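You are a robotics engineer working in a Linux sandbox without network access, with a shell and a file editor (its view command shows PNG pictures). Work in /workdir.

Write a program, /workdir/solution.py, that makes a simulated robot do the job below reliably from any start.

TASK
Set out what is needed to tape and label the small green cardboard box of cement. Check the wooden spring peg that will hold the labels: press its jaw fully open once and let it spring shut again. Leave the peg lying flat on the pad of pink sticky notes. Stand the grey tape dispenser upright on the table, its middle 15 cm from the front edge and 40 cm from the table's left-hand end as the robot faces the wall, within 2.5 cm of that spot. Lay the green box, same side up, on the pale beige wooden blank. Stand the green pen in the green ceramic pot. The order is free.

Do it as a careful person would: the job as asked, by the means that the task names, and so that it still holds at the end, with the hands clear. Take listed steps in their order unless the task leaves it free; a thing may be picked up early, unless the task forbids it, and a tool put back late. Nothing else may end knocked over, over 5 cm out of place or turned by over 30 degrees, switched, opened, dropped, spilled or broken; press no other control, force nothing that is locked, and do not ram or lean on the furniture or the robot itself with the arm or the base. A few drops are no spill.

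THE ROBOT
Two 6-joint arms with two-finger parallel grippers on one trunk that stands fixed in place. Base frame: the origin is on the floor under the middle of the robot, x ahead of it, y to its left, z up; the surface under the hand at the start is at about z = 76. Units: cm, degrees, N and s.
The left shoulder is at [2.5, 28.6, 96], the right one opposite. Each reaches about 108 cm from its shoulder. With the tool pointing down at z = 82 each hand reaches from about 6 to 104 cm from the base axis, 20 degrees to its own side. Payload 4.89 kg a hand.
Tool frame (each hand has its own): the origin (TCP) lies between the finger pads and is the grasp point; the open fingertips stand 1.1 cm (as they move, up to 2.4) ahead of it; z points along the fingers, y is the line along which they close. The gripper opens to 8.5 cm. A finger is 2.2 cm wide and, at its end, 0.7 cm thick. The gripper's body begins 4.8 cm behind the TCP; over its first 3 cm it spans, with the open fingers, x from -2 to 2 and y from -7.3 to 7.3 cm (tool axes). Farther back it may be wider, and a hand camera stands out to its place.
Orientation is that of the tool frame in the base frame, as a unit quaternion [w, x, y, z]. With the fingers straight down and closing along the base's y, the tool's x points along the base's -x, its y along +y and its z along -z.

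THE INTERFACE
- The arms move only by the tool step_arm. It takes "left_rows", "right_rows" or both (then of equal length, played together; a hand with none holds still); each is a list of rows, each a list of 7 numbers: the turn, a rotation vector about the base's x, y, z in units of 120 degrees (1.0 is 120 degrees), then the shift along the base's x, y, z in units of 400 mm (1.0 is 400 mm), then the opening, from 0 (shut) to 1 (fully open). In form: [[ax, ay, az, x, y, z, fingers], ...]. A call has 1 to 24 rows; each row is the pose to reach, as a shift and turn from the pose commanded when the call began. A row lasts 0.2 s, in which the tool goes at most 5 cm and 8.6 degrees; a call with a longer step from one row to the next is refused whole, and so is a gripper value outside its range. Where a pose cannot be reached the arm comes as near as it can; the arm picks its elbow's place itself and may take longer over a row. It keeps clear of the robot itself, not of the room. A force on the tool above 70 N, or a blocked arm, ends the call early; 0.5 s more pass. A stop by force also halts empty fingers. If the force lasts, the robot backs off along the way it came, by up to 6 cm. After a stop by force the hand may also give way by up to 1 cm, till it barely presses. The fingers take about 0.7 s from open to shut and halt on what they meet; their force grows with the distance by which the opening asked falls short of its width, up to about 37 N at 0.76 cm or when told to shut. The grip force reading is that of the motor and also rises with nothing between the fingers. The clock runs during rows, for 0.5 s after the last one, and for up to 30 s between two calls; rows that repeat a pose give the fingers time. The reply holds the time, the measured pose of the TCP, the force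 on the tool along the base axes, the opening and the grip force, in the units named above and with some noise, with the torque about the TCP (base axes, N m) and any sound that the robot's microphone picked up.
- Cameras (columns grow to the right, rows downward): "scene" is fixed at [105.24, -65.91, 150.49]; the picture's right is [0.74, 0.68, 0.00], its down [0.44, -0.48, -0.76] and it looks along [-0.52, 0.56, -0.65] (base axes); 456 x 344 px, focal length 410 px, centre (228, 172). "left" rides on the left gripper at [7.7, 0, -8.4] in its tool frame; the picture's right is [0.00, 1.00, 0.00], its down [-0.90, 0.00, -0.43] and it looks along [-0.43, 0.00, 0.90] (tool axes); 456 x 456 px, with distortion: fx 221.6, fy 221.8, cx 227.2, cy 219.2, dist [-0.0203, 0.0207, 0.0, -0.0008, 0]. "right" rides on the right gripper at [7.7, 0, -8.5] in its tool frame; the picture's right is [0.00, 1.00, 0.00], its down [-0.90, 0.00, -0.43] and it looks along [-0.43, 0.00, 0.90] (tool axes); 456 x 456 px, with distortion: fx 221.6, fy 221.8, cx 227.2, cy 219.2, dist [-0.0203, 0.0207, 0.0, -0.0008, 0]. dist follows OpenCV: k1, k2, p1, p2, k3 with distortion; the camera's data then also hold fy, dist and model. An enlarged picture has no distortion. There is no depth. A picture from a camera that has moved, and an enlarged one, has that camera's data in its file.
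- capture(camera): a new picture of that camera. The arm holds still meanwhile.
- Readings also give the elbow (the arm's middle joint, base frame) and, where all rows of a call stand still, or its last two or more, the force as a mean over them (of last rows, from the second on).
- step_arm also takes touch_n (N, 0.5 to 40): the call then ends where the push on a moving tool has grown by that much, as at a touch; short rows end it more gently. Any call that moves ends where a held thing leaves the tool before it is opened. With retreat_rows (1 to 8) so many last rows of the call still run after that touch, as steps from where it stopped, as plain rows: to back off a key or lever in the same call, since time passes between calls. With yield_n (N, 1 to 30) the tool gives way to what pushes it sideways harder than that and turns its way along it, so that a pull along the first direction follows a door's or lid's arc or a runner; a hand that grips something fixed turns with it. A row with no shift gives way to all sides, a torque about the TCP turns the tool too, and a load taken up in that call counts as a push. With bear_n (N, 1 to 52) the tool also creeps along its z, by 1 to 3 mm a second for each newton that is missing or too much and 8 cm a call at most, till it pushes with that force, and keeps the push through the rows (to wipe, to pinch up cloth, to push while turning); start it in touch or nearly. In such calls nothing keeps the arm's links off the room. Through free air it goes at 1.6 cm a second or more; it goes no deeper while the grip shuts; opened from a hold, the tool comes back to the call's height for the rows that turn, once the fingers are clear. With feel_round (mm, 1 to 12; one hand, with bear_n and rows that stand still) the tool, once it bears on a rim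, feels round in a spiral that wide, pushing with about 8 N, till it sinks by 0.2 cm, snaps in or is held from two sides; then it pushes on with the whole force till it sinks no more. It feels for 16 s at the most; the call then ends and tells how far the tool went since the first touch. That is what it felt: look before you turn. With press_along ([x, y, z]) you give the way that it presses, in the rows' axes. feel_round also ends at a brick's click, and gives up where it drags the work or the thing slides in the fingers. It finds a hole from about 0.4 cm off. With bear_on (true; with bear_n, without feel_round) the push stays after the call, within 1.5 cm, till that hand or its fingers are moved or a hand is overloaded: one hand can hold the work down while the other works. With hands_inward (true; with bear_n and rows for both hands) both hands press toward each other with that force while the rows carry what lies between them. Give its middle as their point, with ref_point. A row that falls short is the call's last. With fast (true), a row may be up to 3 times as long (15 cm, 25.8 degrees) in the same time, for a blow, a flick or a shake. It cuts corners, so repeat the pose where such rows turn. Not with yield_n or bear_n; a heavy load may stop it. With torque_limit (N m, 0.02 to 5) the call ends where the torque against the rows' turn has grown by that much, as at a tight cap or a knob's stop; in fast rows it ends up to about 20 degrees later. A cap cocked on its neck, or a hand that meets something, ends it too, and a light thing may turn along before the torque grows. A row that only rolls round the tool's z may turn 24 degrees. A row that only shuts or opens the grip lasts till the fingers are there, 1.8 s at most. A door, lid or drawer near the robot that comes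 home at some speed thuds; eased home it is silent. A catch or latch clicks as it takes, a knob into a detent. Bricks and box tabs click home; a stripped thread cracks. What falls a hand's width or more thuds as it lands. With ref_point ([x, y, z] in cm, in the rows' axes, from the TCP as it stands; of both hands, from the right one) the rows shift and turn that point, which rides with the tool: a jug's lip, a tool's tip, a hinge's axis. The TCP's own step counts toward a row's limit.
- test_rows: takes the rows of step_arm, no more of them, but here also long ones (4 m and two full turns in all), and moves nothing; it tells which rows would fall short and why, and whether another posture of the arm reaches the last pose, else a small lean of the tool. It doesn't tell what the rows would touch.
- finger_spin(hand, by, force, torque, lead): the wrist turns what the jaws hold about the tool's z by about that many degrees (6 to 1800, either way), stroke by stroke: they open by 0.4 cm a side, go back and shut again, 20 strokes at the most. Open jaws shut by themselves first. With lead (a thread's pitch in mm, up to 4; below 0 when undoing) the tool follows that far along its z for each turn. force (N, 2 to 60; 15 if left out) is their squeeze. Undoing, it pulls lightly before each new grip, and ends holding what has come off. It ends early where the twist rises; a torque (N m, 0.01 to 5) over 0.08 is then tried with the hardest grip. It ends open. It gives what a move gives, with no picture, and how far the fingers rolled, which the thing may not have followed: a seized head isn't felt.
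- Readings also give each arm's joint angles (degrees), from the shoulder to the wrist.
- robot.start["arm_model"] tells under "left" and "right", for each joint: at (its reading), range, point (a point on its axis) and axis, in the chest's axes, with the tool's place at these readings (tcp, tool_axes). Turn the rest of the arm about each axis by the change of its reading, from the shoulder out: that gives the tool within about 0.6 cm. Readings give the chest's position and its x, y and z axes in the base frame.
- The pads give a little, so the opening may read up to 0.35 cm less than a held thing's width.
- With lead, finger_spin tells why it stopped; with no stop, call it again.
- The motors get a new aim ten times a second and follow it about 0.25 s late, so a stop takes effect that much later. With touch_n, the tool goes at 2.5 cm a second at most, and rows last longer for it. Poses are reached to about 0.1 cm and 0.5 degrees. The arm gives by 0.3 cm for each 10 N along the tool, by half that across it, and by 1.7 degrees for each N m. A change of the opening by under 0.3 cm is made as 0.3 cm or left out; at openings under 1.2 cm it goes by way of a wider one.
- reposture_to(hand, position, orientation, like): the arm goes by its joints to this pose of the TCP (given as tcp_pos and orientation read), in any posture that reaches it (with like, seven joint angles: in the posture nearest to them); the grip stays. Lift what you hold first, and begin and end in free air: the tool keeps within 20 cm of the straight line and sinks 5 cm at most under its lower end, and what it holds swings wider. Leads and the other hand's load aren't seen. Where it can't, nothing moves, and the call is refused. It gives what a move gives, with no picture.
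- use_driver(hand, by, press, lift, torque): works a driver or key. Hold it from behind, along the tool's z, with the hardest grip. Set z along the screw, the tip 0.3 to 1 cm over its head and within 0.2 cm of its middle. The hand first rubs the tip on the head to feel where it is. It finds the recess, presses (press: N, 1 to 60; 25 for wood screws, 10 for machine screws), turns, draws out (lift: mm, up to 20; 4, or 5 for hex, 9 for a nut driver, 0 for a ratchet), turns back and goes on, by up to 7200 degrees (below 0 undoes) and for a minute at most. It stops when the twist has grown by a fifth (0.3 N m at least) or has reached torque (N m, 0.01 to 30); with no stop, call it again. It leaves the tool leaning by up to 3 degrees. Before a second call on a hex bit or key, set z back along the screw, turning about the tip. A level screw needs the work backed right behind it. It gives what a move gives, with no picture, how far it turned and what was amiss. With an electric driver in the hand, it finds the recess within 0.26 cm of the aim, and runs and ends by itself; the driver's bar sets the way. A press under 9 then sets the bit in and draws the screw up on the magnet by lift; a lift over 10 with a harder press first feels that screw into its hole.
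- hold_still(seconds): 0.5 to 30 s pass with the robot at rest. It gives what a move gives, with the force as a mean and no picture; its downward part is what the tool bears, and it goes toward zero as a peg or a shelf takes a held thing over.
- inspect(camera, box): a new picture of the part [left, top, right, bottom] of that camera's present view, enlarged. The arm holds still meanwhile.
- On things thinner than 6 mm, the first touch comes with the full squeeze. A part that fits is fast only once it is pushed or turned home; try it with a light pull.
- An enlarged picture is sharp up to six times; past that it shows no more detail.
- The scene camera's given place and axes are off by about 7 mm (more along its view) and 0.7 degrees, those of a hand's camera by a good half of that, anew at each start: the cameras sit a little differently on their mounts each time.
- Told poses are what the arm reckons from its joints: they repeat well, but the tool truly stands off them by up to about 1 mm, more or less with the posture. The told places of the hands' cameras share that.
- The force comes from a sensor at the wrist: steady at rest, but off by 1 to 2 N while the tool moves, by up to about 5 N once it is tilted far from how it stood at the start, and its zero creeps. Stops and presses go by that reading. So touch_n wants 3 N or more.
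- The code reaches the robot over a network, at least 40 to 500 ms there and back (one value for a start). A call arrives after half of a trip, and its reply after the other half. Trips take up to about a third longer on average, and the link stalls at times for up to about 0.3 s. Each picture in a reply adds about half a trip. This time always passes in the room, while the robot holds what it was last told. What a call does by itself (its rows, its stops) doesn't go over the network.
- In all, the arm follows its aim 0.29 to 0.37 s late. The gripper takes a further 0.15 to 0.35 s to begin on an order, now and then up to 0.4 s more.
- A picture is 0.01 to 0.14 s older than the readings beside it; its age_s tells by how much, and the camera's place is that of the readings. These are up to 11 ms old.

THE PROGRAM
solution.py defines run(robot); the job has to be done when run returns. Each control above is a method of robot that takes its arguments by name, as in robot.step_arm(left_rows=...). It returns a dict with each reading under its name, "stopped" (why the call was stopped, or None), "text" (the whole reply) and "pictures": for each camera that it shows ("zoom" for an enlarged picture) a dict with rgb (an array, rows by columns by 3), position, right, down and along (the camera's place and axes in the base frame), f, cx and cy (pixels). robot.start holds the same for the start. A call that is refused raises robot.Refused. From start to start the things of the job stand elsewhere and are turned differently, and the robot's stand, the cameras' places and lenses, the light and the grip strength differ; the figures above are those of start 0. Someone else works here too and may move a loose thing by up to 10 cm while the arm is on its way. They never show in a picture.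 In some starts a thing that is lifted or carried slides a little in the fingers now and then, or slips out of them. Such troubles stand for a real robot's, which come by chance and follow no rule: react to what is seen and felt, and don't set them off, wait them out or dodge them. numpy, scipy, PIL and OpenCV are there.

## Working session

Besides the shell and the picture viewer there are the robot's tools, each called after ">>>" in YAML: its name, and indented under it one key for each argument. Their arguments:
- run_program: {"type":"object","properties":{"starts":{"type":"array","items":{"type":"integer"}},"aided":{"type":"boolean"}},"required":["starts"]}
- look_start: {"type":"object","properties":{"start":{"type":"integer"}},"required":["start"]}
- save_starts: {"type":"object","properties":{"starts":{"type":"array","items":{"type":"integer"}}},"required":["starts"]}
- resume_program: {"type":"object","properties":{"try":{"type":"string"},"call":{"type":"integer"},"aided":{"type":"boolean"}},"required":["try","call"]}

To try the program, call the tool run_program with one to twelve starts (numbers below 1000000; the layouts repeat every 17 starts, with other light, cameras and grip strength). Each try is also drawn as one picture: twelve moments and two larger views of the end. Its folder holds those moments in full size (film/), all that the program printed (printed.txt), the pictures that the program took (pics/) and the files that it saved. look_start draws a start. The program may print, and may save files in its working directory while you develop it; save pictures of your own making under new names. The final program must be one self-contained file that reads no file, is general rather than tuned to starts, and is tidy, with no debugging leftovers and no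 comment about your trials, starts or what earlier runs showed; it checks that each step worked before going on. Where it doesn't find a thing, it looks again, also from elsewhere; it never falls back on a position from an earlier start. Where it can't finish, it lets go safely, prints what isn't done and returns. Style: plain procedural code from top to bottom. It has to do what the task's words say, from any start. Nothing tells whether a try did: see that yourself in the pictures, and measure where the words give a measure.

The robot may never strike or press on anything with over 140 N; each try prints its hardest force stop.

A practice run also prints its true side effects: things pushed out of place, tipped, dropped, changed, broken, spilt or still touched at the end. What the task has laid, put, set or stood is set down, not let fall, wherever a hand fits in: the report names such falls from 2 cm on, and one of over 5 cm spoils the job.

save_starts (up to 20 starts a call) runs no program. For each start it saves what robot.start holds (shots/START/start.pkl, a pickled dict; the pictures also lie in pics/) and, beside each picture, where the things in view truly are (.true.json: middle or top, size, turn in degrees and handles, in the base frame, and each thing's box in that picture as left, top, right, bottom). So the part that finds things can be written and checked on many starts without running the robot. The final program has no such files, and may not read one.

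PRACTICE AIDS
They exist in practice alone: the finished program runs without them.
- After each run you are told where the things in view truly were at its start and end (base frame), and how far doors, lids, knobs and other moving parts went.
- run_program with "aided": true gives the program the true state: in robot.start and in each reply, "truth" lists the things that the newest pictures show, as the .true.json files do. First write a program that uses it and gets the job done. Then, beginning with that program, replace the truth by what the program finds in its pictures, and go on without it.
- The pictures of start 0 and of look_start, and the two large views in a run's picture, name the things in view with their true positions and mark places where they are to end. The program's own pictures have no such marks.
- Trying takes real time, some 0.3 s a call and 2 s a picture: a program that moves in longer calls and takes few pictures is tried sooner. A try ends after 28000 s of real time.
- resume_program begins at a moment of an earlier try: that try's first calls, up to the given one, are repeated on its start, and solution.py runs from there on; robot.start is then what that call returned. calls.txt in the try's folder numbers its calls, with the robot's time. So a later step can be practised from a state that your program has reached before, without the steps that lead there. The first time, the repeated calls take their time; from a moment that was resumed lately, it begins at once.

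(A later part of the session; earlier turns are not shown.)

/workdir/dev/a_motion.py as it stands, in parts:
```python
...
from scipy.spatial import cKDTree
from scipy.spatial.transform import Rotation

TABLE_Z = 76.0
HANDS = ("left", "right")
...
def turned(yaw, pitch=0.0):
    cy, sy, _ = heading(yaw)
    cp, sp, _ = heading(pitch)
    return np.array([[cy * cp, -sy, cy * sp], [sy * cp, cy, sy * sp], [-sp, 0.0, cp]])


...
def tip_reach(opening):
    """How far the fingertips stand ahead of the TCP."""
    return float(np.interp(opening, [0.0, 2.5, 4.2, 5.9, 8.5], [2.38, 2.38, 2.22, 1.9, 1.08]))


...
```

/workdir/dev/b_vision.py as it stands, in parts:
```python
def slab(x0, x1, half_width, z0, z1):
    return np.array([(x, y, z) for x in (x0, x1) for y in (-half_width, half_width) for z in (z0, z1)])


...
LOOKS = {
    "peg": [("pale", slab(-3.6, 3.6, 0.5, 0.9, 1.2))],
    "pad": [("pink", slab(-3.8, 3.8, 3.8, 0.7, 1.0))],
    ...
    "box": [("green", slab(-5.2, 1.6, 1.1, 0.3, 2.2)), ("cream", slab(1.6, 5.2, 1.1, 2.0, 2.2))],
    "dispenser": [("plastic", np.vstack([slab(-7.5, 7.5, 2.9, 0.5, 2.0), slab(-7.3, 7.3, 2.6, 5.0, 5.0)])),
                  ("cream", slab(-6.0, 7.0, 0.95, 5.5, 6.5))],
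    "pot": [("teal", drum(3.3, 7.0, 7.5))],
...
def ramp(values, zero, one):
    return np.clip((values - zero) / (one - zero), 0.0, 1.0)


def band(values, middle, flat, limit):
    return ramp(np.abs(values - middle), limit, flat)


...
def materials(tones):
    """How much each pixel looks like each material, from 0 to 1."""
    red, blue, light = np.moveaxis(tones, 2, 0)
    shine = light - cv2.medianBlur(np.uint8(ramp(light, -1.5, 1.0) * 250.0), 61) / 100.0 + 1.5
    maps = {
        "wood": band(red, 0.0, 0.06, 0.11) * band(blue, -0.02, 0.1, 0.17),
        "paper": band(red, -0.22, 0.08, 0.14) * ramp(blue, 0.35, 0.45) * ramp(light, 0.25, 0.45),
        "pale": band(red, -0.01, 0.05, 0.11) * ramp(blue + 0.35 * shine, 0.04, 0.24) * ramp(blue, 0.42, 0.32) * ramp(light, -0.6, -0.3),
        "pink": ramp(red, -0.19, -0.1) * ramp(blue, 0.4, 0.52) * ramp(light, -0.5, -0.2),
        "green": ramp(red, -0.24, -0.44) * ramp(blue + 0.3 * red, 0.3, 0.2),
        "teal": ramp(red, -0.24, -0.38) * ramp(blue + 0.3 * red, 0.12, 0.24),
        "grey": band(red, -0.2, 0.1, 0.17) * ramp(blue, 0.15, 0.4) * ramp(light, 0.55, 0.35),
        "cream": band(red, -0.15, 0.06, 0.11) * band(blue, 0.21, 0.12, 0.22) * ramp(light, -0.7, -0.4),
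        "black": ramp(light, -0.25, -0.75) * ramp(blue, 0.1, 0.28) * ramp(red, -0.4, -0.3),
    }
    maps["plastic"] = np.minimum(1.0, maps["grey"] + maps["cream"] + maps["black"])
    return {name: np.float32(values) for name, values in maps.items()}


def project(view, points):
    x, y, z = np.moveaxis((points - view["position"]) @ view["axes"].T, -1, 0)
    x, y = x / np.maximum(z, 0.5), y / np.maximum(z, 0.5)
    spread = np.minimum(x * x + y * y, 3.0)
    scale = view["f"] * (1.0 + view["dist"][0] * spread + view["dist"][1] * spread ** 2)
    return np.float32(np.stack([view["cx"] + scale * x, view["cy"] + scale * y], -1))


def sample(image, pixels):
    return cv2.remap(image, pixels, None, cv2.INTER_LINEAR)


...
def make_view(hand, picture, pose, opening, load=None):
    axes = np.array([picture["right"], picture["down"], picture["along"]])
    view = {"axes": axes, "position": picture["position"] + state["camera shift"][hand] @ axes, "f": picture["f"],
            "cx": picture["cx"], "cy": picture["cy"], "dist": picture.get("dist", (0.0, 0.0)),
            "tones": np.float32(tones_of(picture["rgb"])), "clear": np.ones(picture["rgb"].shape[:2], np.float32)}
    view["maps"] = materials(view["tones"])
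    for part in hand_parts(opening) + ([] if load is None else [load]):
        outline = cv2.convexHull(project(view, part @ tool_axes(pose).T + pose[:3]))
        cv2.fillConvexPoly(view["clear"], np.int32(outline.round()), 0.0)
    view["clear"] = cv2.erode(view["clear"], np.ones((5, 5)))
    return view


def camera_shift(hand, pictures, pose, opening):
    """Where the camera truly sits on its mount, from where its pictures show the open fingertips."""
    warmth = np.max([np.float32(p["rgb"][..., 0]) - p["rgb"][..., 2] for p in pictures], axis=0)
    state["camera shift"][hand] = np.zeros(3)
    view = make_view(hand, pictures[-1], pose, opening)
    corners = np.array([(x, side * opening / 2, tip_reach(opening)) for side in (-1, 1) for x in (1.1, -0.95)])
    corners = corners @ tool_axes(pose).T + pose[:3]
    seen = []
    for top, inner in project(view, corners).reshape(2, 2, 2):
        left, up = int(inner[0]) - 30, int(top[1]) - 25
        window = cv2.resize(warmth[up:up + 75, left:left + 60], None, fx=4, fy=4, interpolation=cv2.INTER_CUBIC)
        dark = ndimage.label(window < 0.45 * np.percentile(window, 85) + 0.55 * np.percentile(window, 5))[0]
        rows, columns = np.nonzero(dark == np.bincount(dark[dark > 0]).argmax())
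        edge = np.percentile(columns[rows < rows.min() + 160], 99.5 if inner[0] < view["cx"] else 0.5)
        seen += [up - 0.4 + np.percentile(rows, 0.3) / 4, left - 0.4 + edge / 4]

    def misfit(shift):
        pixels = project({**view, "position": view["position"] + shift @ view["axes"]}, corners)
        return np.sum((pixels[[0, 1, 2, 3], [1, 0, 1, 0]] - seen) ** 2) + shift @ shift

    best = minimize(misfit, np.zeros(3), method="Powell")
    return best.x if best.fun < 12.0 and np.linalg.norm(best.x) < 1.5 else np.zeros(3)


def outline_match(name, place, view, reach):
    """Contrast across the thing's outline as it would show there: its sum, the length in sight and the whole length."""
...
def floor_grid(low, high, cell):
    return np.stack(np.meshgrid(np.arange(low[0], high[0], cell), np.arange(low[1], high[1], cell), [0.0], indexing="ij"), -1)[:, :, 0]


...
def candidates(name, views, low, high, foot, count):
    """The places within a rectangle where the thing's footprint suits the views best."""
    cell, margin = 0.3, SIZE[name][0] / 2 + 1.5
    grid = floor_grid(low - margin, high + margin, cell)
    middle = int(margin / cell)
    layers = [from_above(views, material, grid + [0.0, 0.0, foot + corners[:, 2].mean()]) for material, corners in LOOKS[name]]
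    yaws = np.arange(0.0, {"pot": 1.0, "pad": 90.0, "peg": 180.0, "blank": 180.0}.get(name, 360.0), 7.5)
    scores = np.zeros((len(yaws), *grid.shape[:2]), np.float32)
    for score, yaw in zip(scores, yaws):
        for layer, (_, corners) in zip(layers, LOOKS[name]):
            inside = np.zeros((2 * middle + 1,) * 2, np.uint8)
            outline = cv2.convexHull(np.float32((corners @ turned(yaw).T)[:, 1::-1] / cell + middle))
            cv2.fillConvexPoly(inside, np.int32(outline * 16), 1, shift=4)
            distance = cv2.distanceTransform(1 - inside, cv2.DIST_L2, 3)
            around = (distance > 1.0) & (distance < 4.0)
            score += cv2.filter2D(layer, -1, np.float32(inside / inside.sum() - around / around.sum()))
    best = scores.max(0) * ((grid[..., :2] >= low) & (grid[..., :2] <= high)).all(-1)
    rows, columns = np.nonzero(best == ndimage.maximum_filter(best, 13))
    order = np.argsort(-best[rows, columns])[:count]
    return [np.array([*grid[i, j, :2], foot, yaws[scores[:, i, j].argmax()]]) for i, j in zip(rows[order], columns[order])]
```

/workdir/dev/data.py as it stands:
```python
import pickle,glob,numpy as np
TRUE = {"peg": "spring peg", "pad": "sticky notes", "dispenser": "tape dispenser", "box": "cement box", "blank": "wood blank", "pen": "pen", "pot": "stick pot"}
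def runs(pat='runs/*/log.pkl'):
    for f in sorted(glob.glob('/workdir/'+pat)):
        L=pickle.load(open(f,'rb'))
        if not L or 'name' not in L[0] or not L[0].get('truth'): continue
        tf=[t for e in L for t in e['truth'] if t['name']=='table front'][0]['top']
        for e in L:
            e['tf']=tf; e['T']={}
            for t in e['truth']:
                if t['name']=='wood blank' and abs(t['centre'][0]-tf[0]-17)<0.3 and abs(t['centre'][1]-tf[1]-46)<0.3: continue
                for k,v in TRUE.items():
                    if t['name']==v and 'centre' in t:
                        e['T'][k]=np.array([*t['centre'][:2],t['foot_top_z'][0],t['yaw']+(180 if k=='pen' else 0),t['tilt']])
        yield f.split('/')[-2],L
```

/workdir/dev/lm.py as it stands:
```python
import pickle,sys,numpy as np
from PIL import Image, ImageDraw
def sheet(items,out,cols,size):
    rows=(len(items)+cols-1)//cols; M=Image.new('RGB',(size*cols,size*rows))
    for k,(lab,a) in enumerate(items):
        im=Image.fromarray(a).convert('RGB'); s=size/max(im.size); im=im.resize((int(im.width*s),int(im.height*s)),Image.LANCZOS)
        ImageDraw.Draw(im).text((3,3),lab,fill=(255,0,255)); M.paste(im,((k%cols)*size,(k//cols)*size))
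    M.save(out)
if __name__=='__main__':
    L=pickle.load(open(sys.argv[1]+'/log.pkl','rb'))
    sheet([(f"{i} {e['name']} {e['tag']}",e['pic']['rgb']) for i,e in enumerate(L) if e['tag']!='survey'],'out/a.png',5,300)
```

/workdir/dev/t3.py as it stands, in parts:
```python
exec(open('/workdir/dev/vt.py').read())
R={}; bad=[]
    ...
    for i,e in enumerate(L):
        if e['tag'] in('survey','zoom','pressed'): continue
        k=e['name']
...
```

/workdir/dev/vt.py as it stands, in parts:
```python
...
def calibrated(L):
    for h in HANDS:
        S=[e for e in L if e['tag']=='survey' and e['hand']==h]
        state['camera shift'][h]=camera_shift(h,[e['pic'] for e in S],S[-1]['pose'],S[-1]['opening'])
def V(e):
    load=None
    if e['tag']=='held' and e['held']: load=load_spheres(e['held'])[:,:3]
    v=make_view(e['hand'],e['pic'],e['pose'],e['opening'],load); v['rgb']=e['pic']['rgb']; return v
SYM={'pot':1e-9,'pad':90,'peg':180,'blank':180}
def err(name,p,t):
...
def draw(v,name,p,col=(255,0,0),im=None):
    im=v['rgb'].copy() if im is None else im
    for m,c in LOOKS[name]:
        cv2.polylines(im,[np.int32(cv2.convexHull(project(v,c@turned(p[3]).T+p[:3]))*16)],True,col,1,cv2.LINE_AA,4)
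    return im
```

View /workdir/out/a.png

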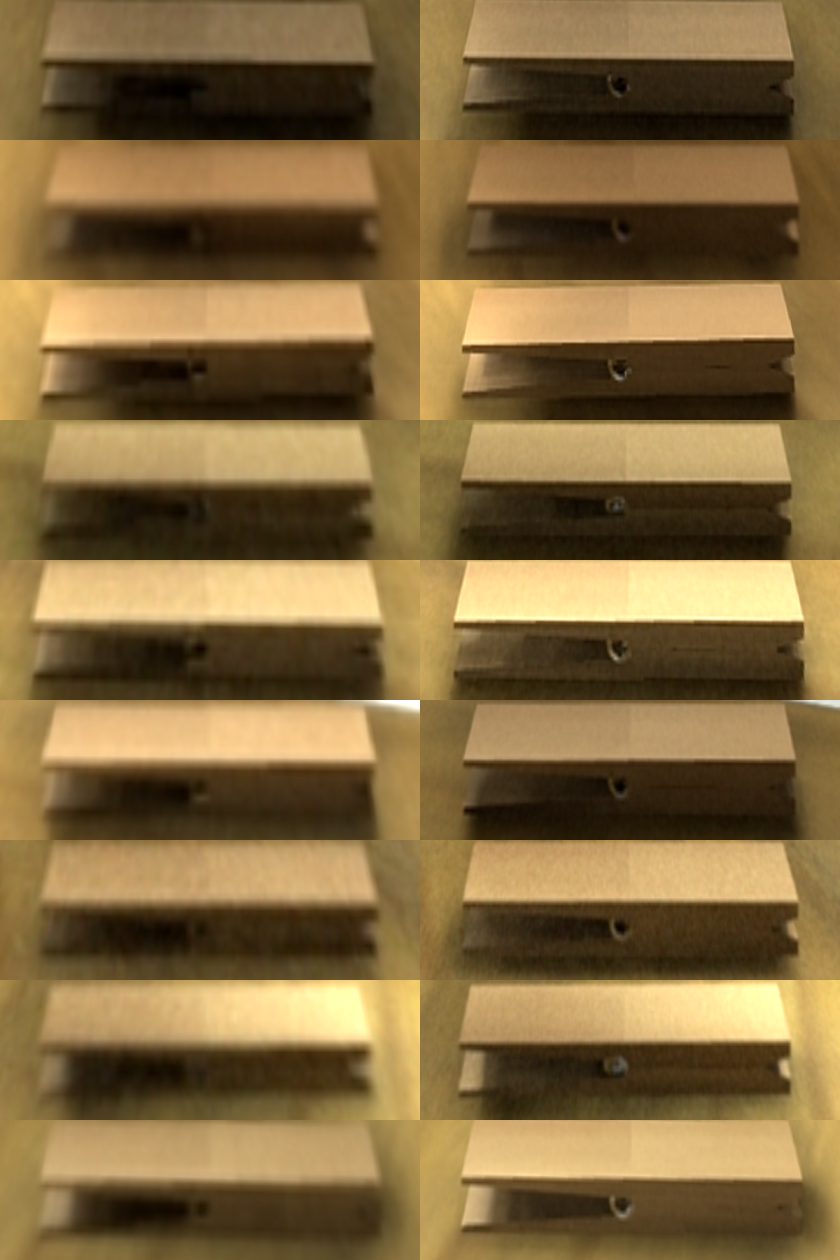

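```bash
cd /workdir; python - <<'E'
import re
s=open('dev/b_vision.py').read()
s=s.replace('''    shine = light - cv2.medianBlur(np.uint8(ramp(light, -1.5, 1.0) * 250.0), 61) / 100.0 + 1.5
    maps = {
        "wood": band(red, 0.0, 0.06, 0.11) * band(blue, -0.02, 0.1, 0.17),
''','''    wood = band(red, 0.0, 0.06, 0.11) * band(blue, -0.02, 0.1, 0.17)
    shine = light - cv2.blur(light * wood, (51, 51)) / (cv2.blur(wood, (51, 51)) + 0.01)
    maps = {
        "wood": wood,
''')
s=s.replace('''"cx": picture["cx"], "cy": picture["cy"],''','''"cx": picture["cx"] - 0.5, "cy": picture["cy"] - 0.5,''')
s=s.replace('''[(x, side * opening / 2, tip_reach(opening)) for side in (-1, 1) for x in (1.1, -0.95)]''','''[(x, side * (opening / 2 + 0.06), tip_reach(opening)) for side in (-1, 1) for x in (0.95, -0.95)]''')
s=s.replace('''slab(-3.6, 3.6, 0.5, 0.9, 1.2)''','''slab(-3.6, 3.6, 0.5, 1.0, 1.1)''')
s=s.replace('''[("plastic", np.vstack([slab(-7.5, 7.5, 2.9, 0.5, 2.0), slab(-7.3, 7.3, 2.6, 5.0, 5.0)])),
                  ("cream", slab(-6.0, 7.0, 0.95, 5.5, 6.5))],''','''[("plastic", np.vstack([slab(-7.5, 7.5, 2.9, 0.5, 2.0), slab(-7.3, 7.3, 2.6, 5.0, 5.0)])),
                  ("cream", slab(-6.0, 6.0, 0.95, 5.5, 6.5))],''')
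s=s.replace('''{"pot": 1.0, "pad": 90.0, "peg": 180.0, "blank": 180.0}.get(name, 360.0)''','''{"pot": 1.0, "pad": 90.0, "pen": 360.0, "box": 360.0}.get(name, 180.0)''')
s+='''

def table_corner(views):
    """The table's front left corner and the yaw of its side, from where its wood ends."""
    grid = floor_grid((5.0, -50.0), (100.0, 105.0), 0.4) + [0.0, 0.0, TABLE_Z]
    votes = [(sample(view["maps"]["wood"], pixels), sample(view["clear"], pixels))
             for view in views for pixels in [project(view, grid)]]
    seen = np.sum([clear for _, clear in votes], axis=0)
    wood = np.sum([wood * clear for wood, clear in votes], axis=0) > np.maximum(0.75 * seen, 0.5)
    pieces = ndimage.label(ndimage.binary_opening(wood, iterations=3))[0]
    top = pieces == np.bincount(pieces[pieces > 0]).argmax()
    columns = np.nonzero(top.sum(0) > 30)[0]
    front = grid[top.argmax(0)[columns], columns]
    slope, _ = siegelslopes(front[:, 0], front[:, 1])
    axes = turned(-math.degrees(math.atan(slope)))
    rows = np.nonzero(top.sum(1) > 100)[0][8:70]
    left = grid[rows, top.shape[1] - 1 - top[rows, ::-1].argmax(1)]
    corner = axes @ [np.median(front @ axes[:, 0]) - 0.3, np.median(left @ axes[:, 1]) + 0.3, TABLE_Z]
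    return np.array([*corner, -math.degrees(math.atan(slope))])


def relief(views, low, high):
    """Points on whatever stands on the table, from the height at which the views agree."""
    grid = floor_grid(low, high, 0.5)
    heights = np.arange(0.0, 22.0, 0.75)
    layers = [np.dstack([cv2.GaussianBlur(view["tones"], (0, 0), 1.2) * np.float32([2.0, 2.0, 1.0]),
                         np.maximum(view["maps"]["wood"], view["maps"]["paper"])]) for view in views]
    costs, solid = [], []
    for height in heights:
        pixels = [project(view, grid + [0.0, 0.0, TABLE_Z + height]) for view in views]
        weights = np.array([sample(view["clear"], at) for view, at in zip(views, pixels)])
        values = np.array([sample(layer, at) for layer, at in zip(layers, pixels)])
        count = weights.sum(0)
        mean = np.einsum("vij,vijc->ijc", weights, values) / (count[..., None] + 1e-6)
        spread = np.minimum(np.linalg.norm((values - mean)[..., :3], axis=-1), 0.6)
        cost = np.where(count > 1.5, (weights * spread).sum(0) / np.maximum(count - 1.0, 0.5), 0.4)
        solid.append((mean[..., 3] < 0.25) & (count > 1.5))
        costs.append(cv2.GaussianBlur(np.float32(cost), (0, 0), 1.6) + 0.003 * height + ~solid[-1] * (height > 0))
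    best = ndimage.median_filter(heights[np.argmin(costs, axis=0)], 3)
    return grid, best
'''
open('dev/b_vision.py','w').write(s)
s=open('dev/a_motion.py').read()
s=s.replace("from scipy.spatial.transform import Rotation\n","from scipy.spatial.transform import Rotation\nfrom scipy.stats import siegelslopes\n")
open('dev/a_motion.py','w').write(s)
s=open('dev/vt.py').read().replace("'blank':180}","'blank':180,'dispenser':180}")
open('dev/vt.py','w').write(s)
s=open('dev/t3.py').read().replace("if e['tag'] in('survey','zoom','pressed'): continue","if e['tag'] in('survey','zoom','pressed') or e['opening']<0.5 or (e['tag'],e['name'])==('held','box'): continue")
open('dev/t3.py','w').write(s)
E
python dev/t3.py
cat > dev/t4.py <<'E'
exec(open('/workdir/dev/vt.py').read())
import time
ims=[]
for name,L in runs():
    calibrated(L); S=[e for e in L if e['tag']=='survey']; vs=[V(e) for e in S]; tf=S[0]['tf']
    c=table_corner(vs); t0=time.time()
    g,h=relief(vs,np.array([c[0],-62.]),np.array([c[0]+75,c[1]]))
    print(name,c-[tf[0]-13,tf[1]+80,76,0],round(time.time()-t0,1))
    rgb=0;w=1e-12
    for v in vs:
        px=project(v,g+[0,0,76]); ray=v['position']-g-[0,0,76]; tr=(sample(v['clear'],px)*ray[...,2]**8/np.sum(ray*ray,-1)**6)[...,None]*1e4
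        rgb=rgb+tr*sample(v['rgb'],px); w=w+tr
    a=np.uint8(rgb/w); b=cv2.applyColorMap(np.uint8(np.clip(h*17,0,255)),cv2.COLORMAP_TURBO)[...,::-1]; b=np.where(h[...,None]>0,b,a//2)
    ims.append(cv2.resize(np.hstack([a,b]),(1500,420),interpolation=cv2.INTER_NEAREST))
cv2.imwrite('out/a.png',np.vstack(ims[2:5])[:,:,::-1])
E
python dev/t4.py
```

```text
BAD 007_start32 27 box placed 0.57 [ 1.13 -0.07  0.28]
box       hover    7 mean [0.04 0.03 0.27] sd [0.12 0.06 0.22] score 0.76 0.93 other 0.67
box       low      7 mean [0.04 0.05 0.28] sd [0.11 0.08 0.31] score 0.74 0.91 other 0.6
box       placed   6 mean [0.01 0.08 0.24] sd [0.04 0.08 0.39] score 0.83 0.92 other 0.41
dispenser hover   11 mean [-0.2   0.11 -0.06] sd [0.31 0.16 0.22] score 0.61 0.74 other 0.28
dispenser lost     2 mean [ 0.65  0.05 -0.21] sd [0.03 0.02 0.1 ] score 0.72 0.73 other 0.09
dispenser low     11 mean [-0.15  0.12 -0.15] sd [0.34 0.15 0.22] score 0.62 0.76 other 0.2
dispenser placed   9 mean [-0.28  0.1   0.05] sd [0.42 0.16 0.39] score 0.56 0.68 other 0.22
pad       held     9 mean [-0.12  0.07 -0.43] sd [0.17 0.13 0.72] score 0.64 0.93 other 0.11
peg       hover   10 mean [-0.14  0.09 -0.36] sd [0.18 0.14 0.6 ] score 0.86 0.95 other 0.69
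peg       low      9 mean [ 0.02  0.1  -0.55] sd [0.39 0.14 0.37] score 0.61 0.77 other 0.82
peg       placed   9 mean [-0.09  0.09 -0.16] sd [0.14 0.12 0.57] score 0.74 0.86 other 0.45
peg       side     9 mean [ 0.03  0.08 -0.52] sd [0.08 0.23 0.65] score 0.82 0.92 other 0.8
pen       hover    9 mean [-0.08  0.09  0.35] sd [0.18 0.15 0.51] score 0.84 0.87 other 0.65
pen       lost     2 mean [-0.07  0.2   0.38] sd [0.05 0.01 0.11] score 0.8 0.81 other 0.65
pen       low      8 mean [-0.1   0.1   0.26] sd [0.19 0.12 0.35] score 0.89 0.9 other 0.65
pot       held     6 mean [ 0.19  0.02 -0.  ] sd [0.16 0.13 0.  ] score 0.79 0.86 other 0.19
pot       placed   6 mean [ 0.17 -0.01 -0.  ] sd [0.17 0.14 0.  ] score 0.63 0.78 other 0.26
006_start1 [-0.5  0.3  0.  -0. ] 1.0
007_start19 [-0.1 -0.3  0.   0. ] 1.0
007_start20 [ 0.1 -0.1  0.  -0. ] 1.0
007_start21 [-0.5 -0.1  0.  -0. ] 0.9
007_start24 [-0.1 -0.5  0.  -0. ] 0.9
007_start26 [-0.5 -0.1  0.  -0. ] 1.0
007_start28 [-0.3  0.1  0.  -0. ] 1.0
007_start30 [-0.1  0.3  0.  -0. ] 1.0
007_start32 [-0.1 -0.1  0.  -0. ] 1.0
```

View /workdir/out/a.png

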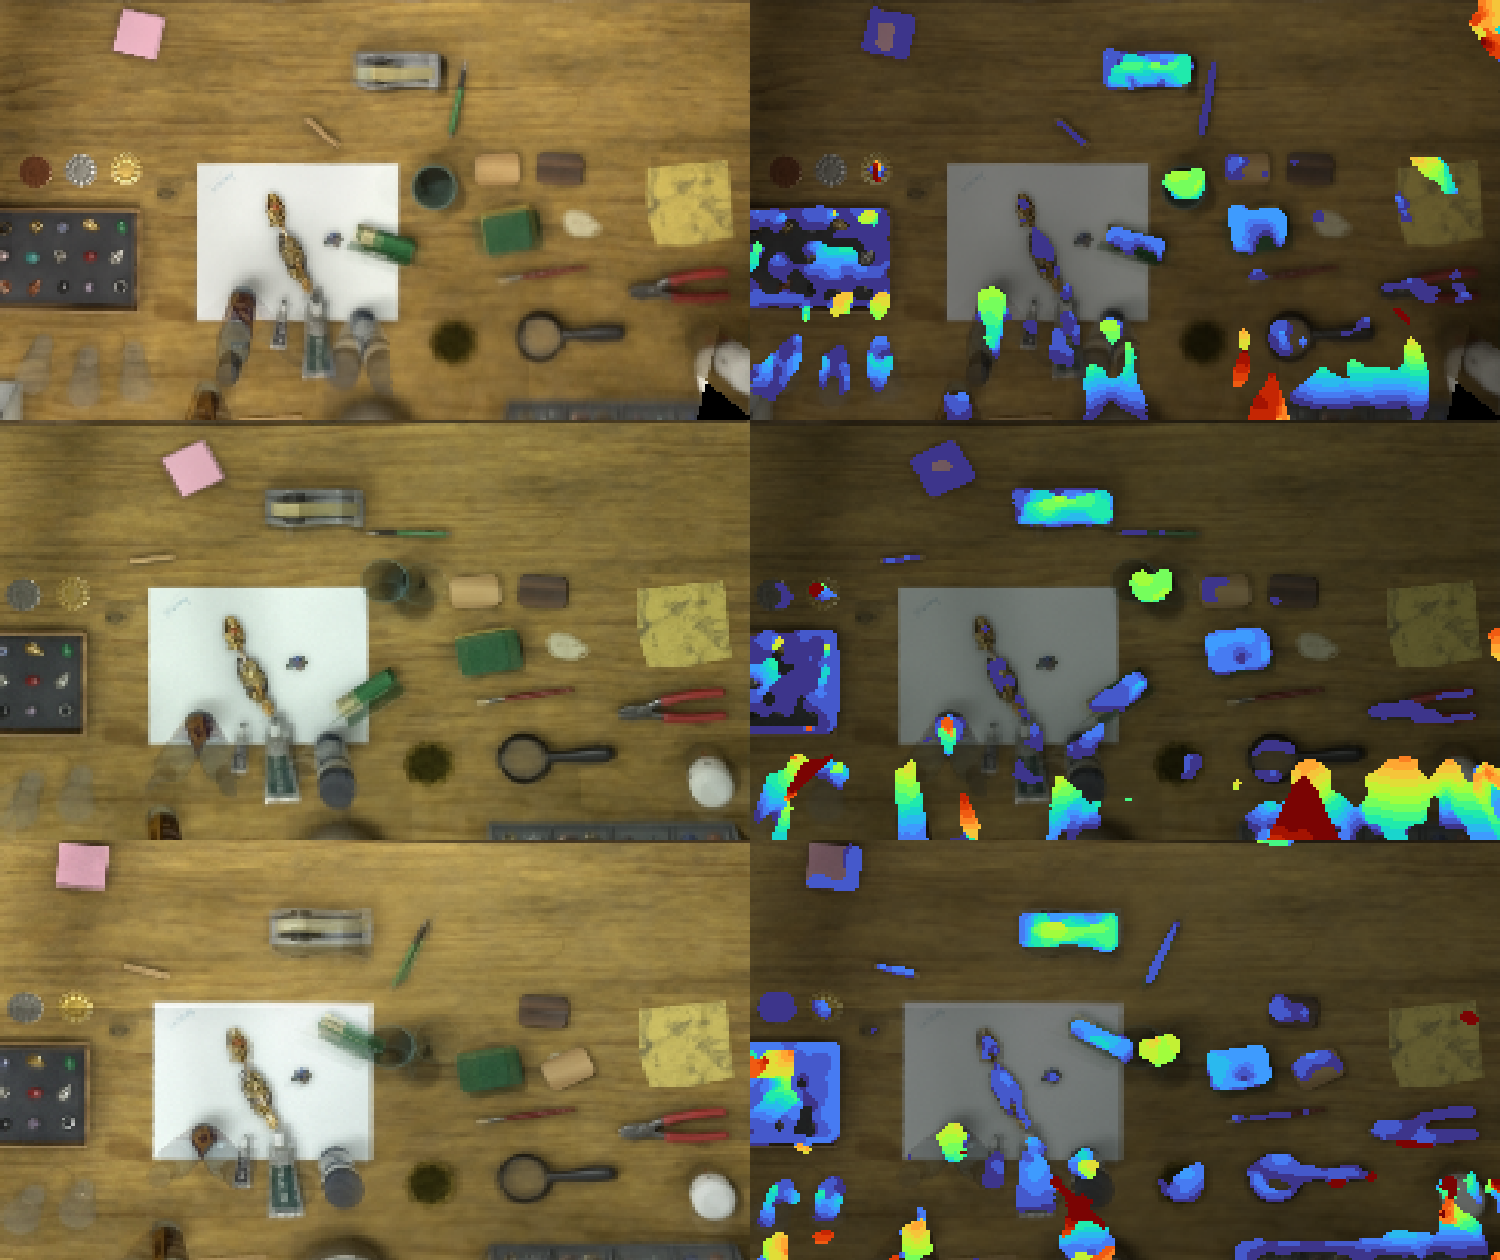

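```bash
cd /workdir; cat > dev/t5.py <<'E'
exec(open('/workdir/dev/vt.py').read())
k=sys.argv[1]; out=[]
def crop(v,p,r=60):
    im=draw(v,k,p); u=project(v,p[:3]); im=cv2.copyMakeBorder(im,r,r,r,r,0); u=np.clip(u,0,455).astype(int); return im[u[1]:u[1]+2*r,u[0]:u[0]+2*r]
for name,L in runs():
    calibrated(L); S=[e for e in L if e['tag']=='survey']; vs=[V(e) for e in S]; T={}
    for e in S: T.update(e['T'])
    tf=S[0]['tf']; low=np.array([tf[0]-13+1,-62]); high=np.array([tf[0]-13+62,tf[1]+79])
    for c in candidates(k,vs,low,high,76.0,4):
        p,s=fit(k,c,vs)
        if np.linalg.norm(p[:2]-T[k][:2])>4:
            v=max(vs,key=lambda v:outline_match(k,p,v,.4)[0]); out.append((s,f'S {s:.2f}',crop(v,p,40)))
    for e in L:
        if e['name']==k and e['tag'] in('side','hover','low','placed') and e['opening']>1:
            v=V(e); t=e['T'][k]
            for c in candidates(k,[v],t[:2]-13,t[:2]+13,76.0,4):
                p,s=fit(k,c,[v])
                if np.linalg.norm(p[:2]-t[:2])>4: out.append((s,f'{e["tag"]} {s:.2f}',crop(v,p,90)))
out.sort(key=lambda o:-o[0]); sheet([o[1:] for o in out[:16]],'out/a.png',8,170)
E
python dev/t5.py peg
```

```text
(no output)
```

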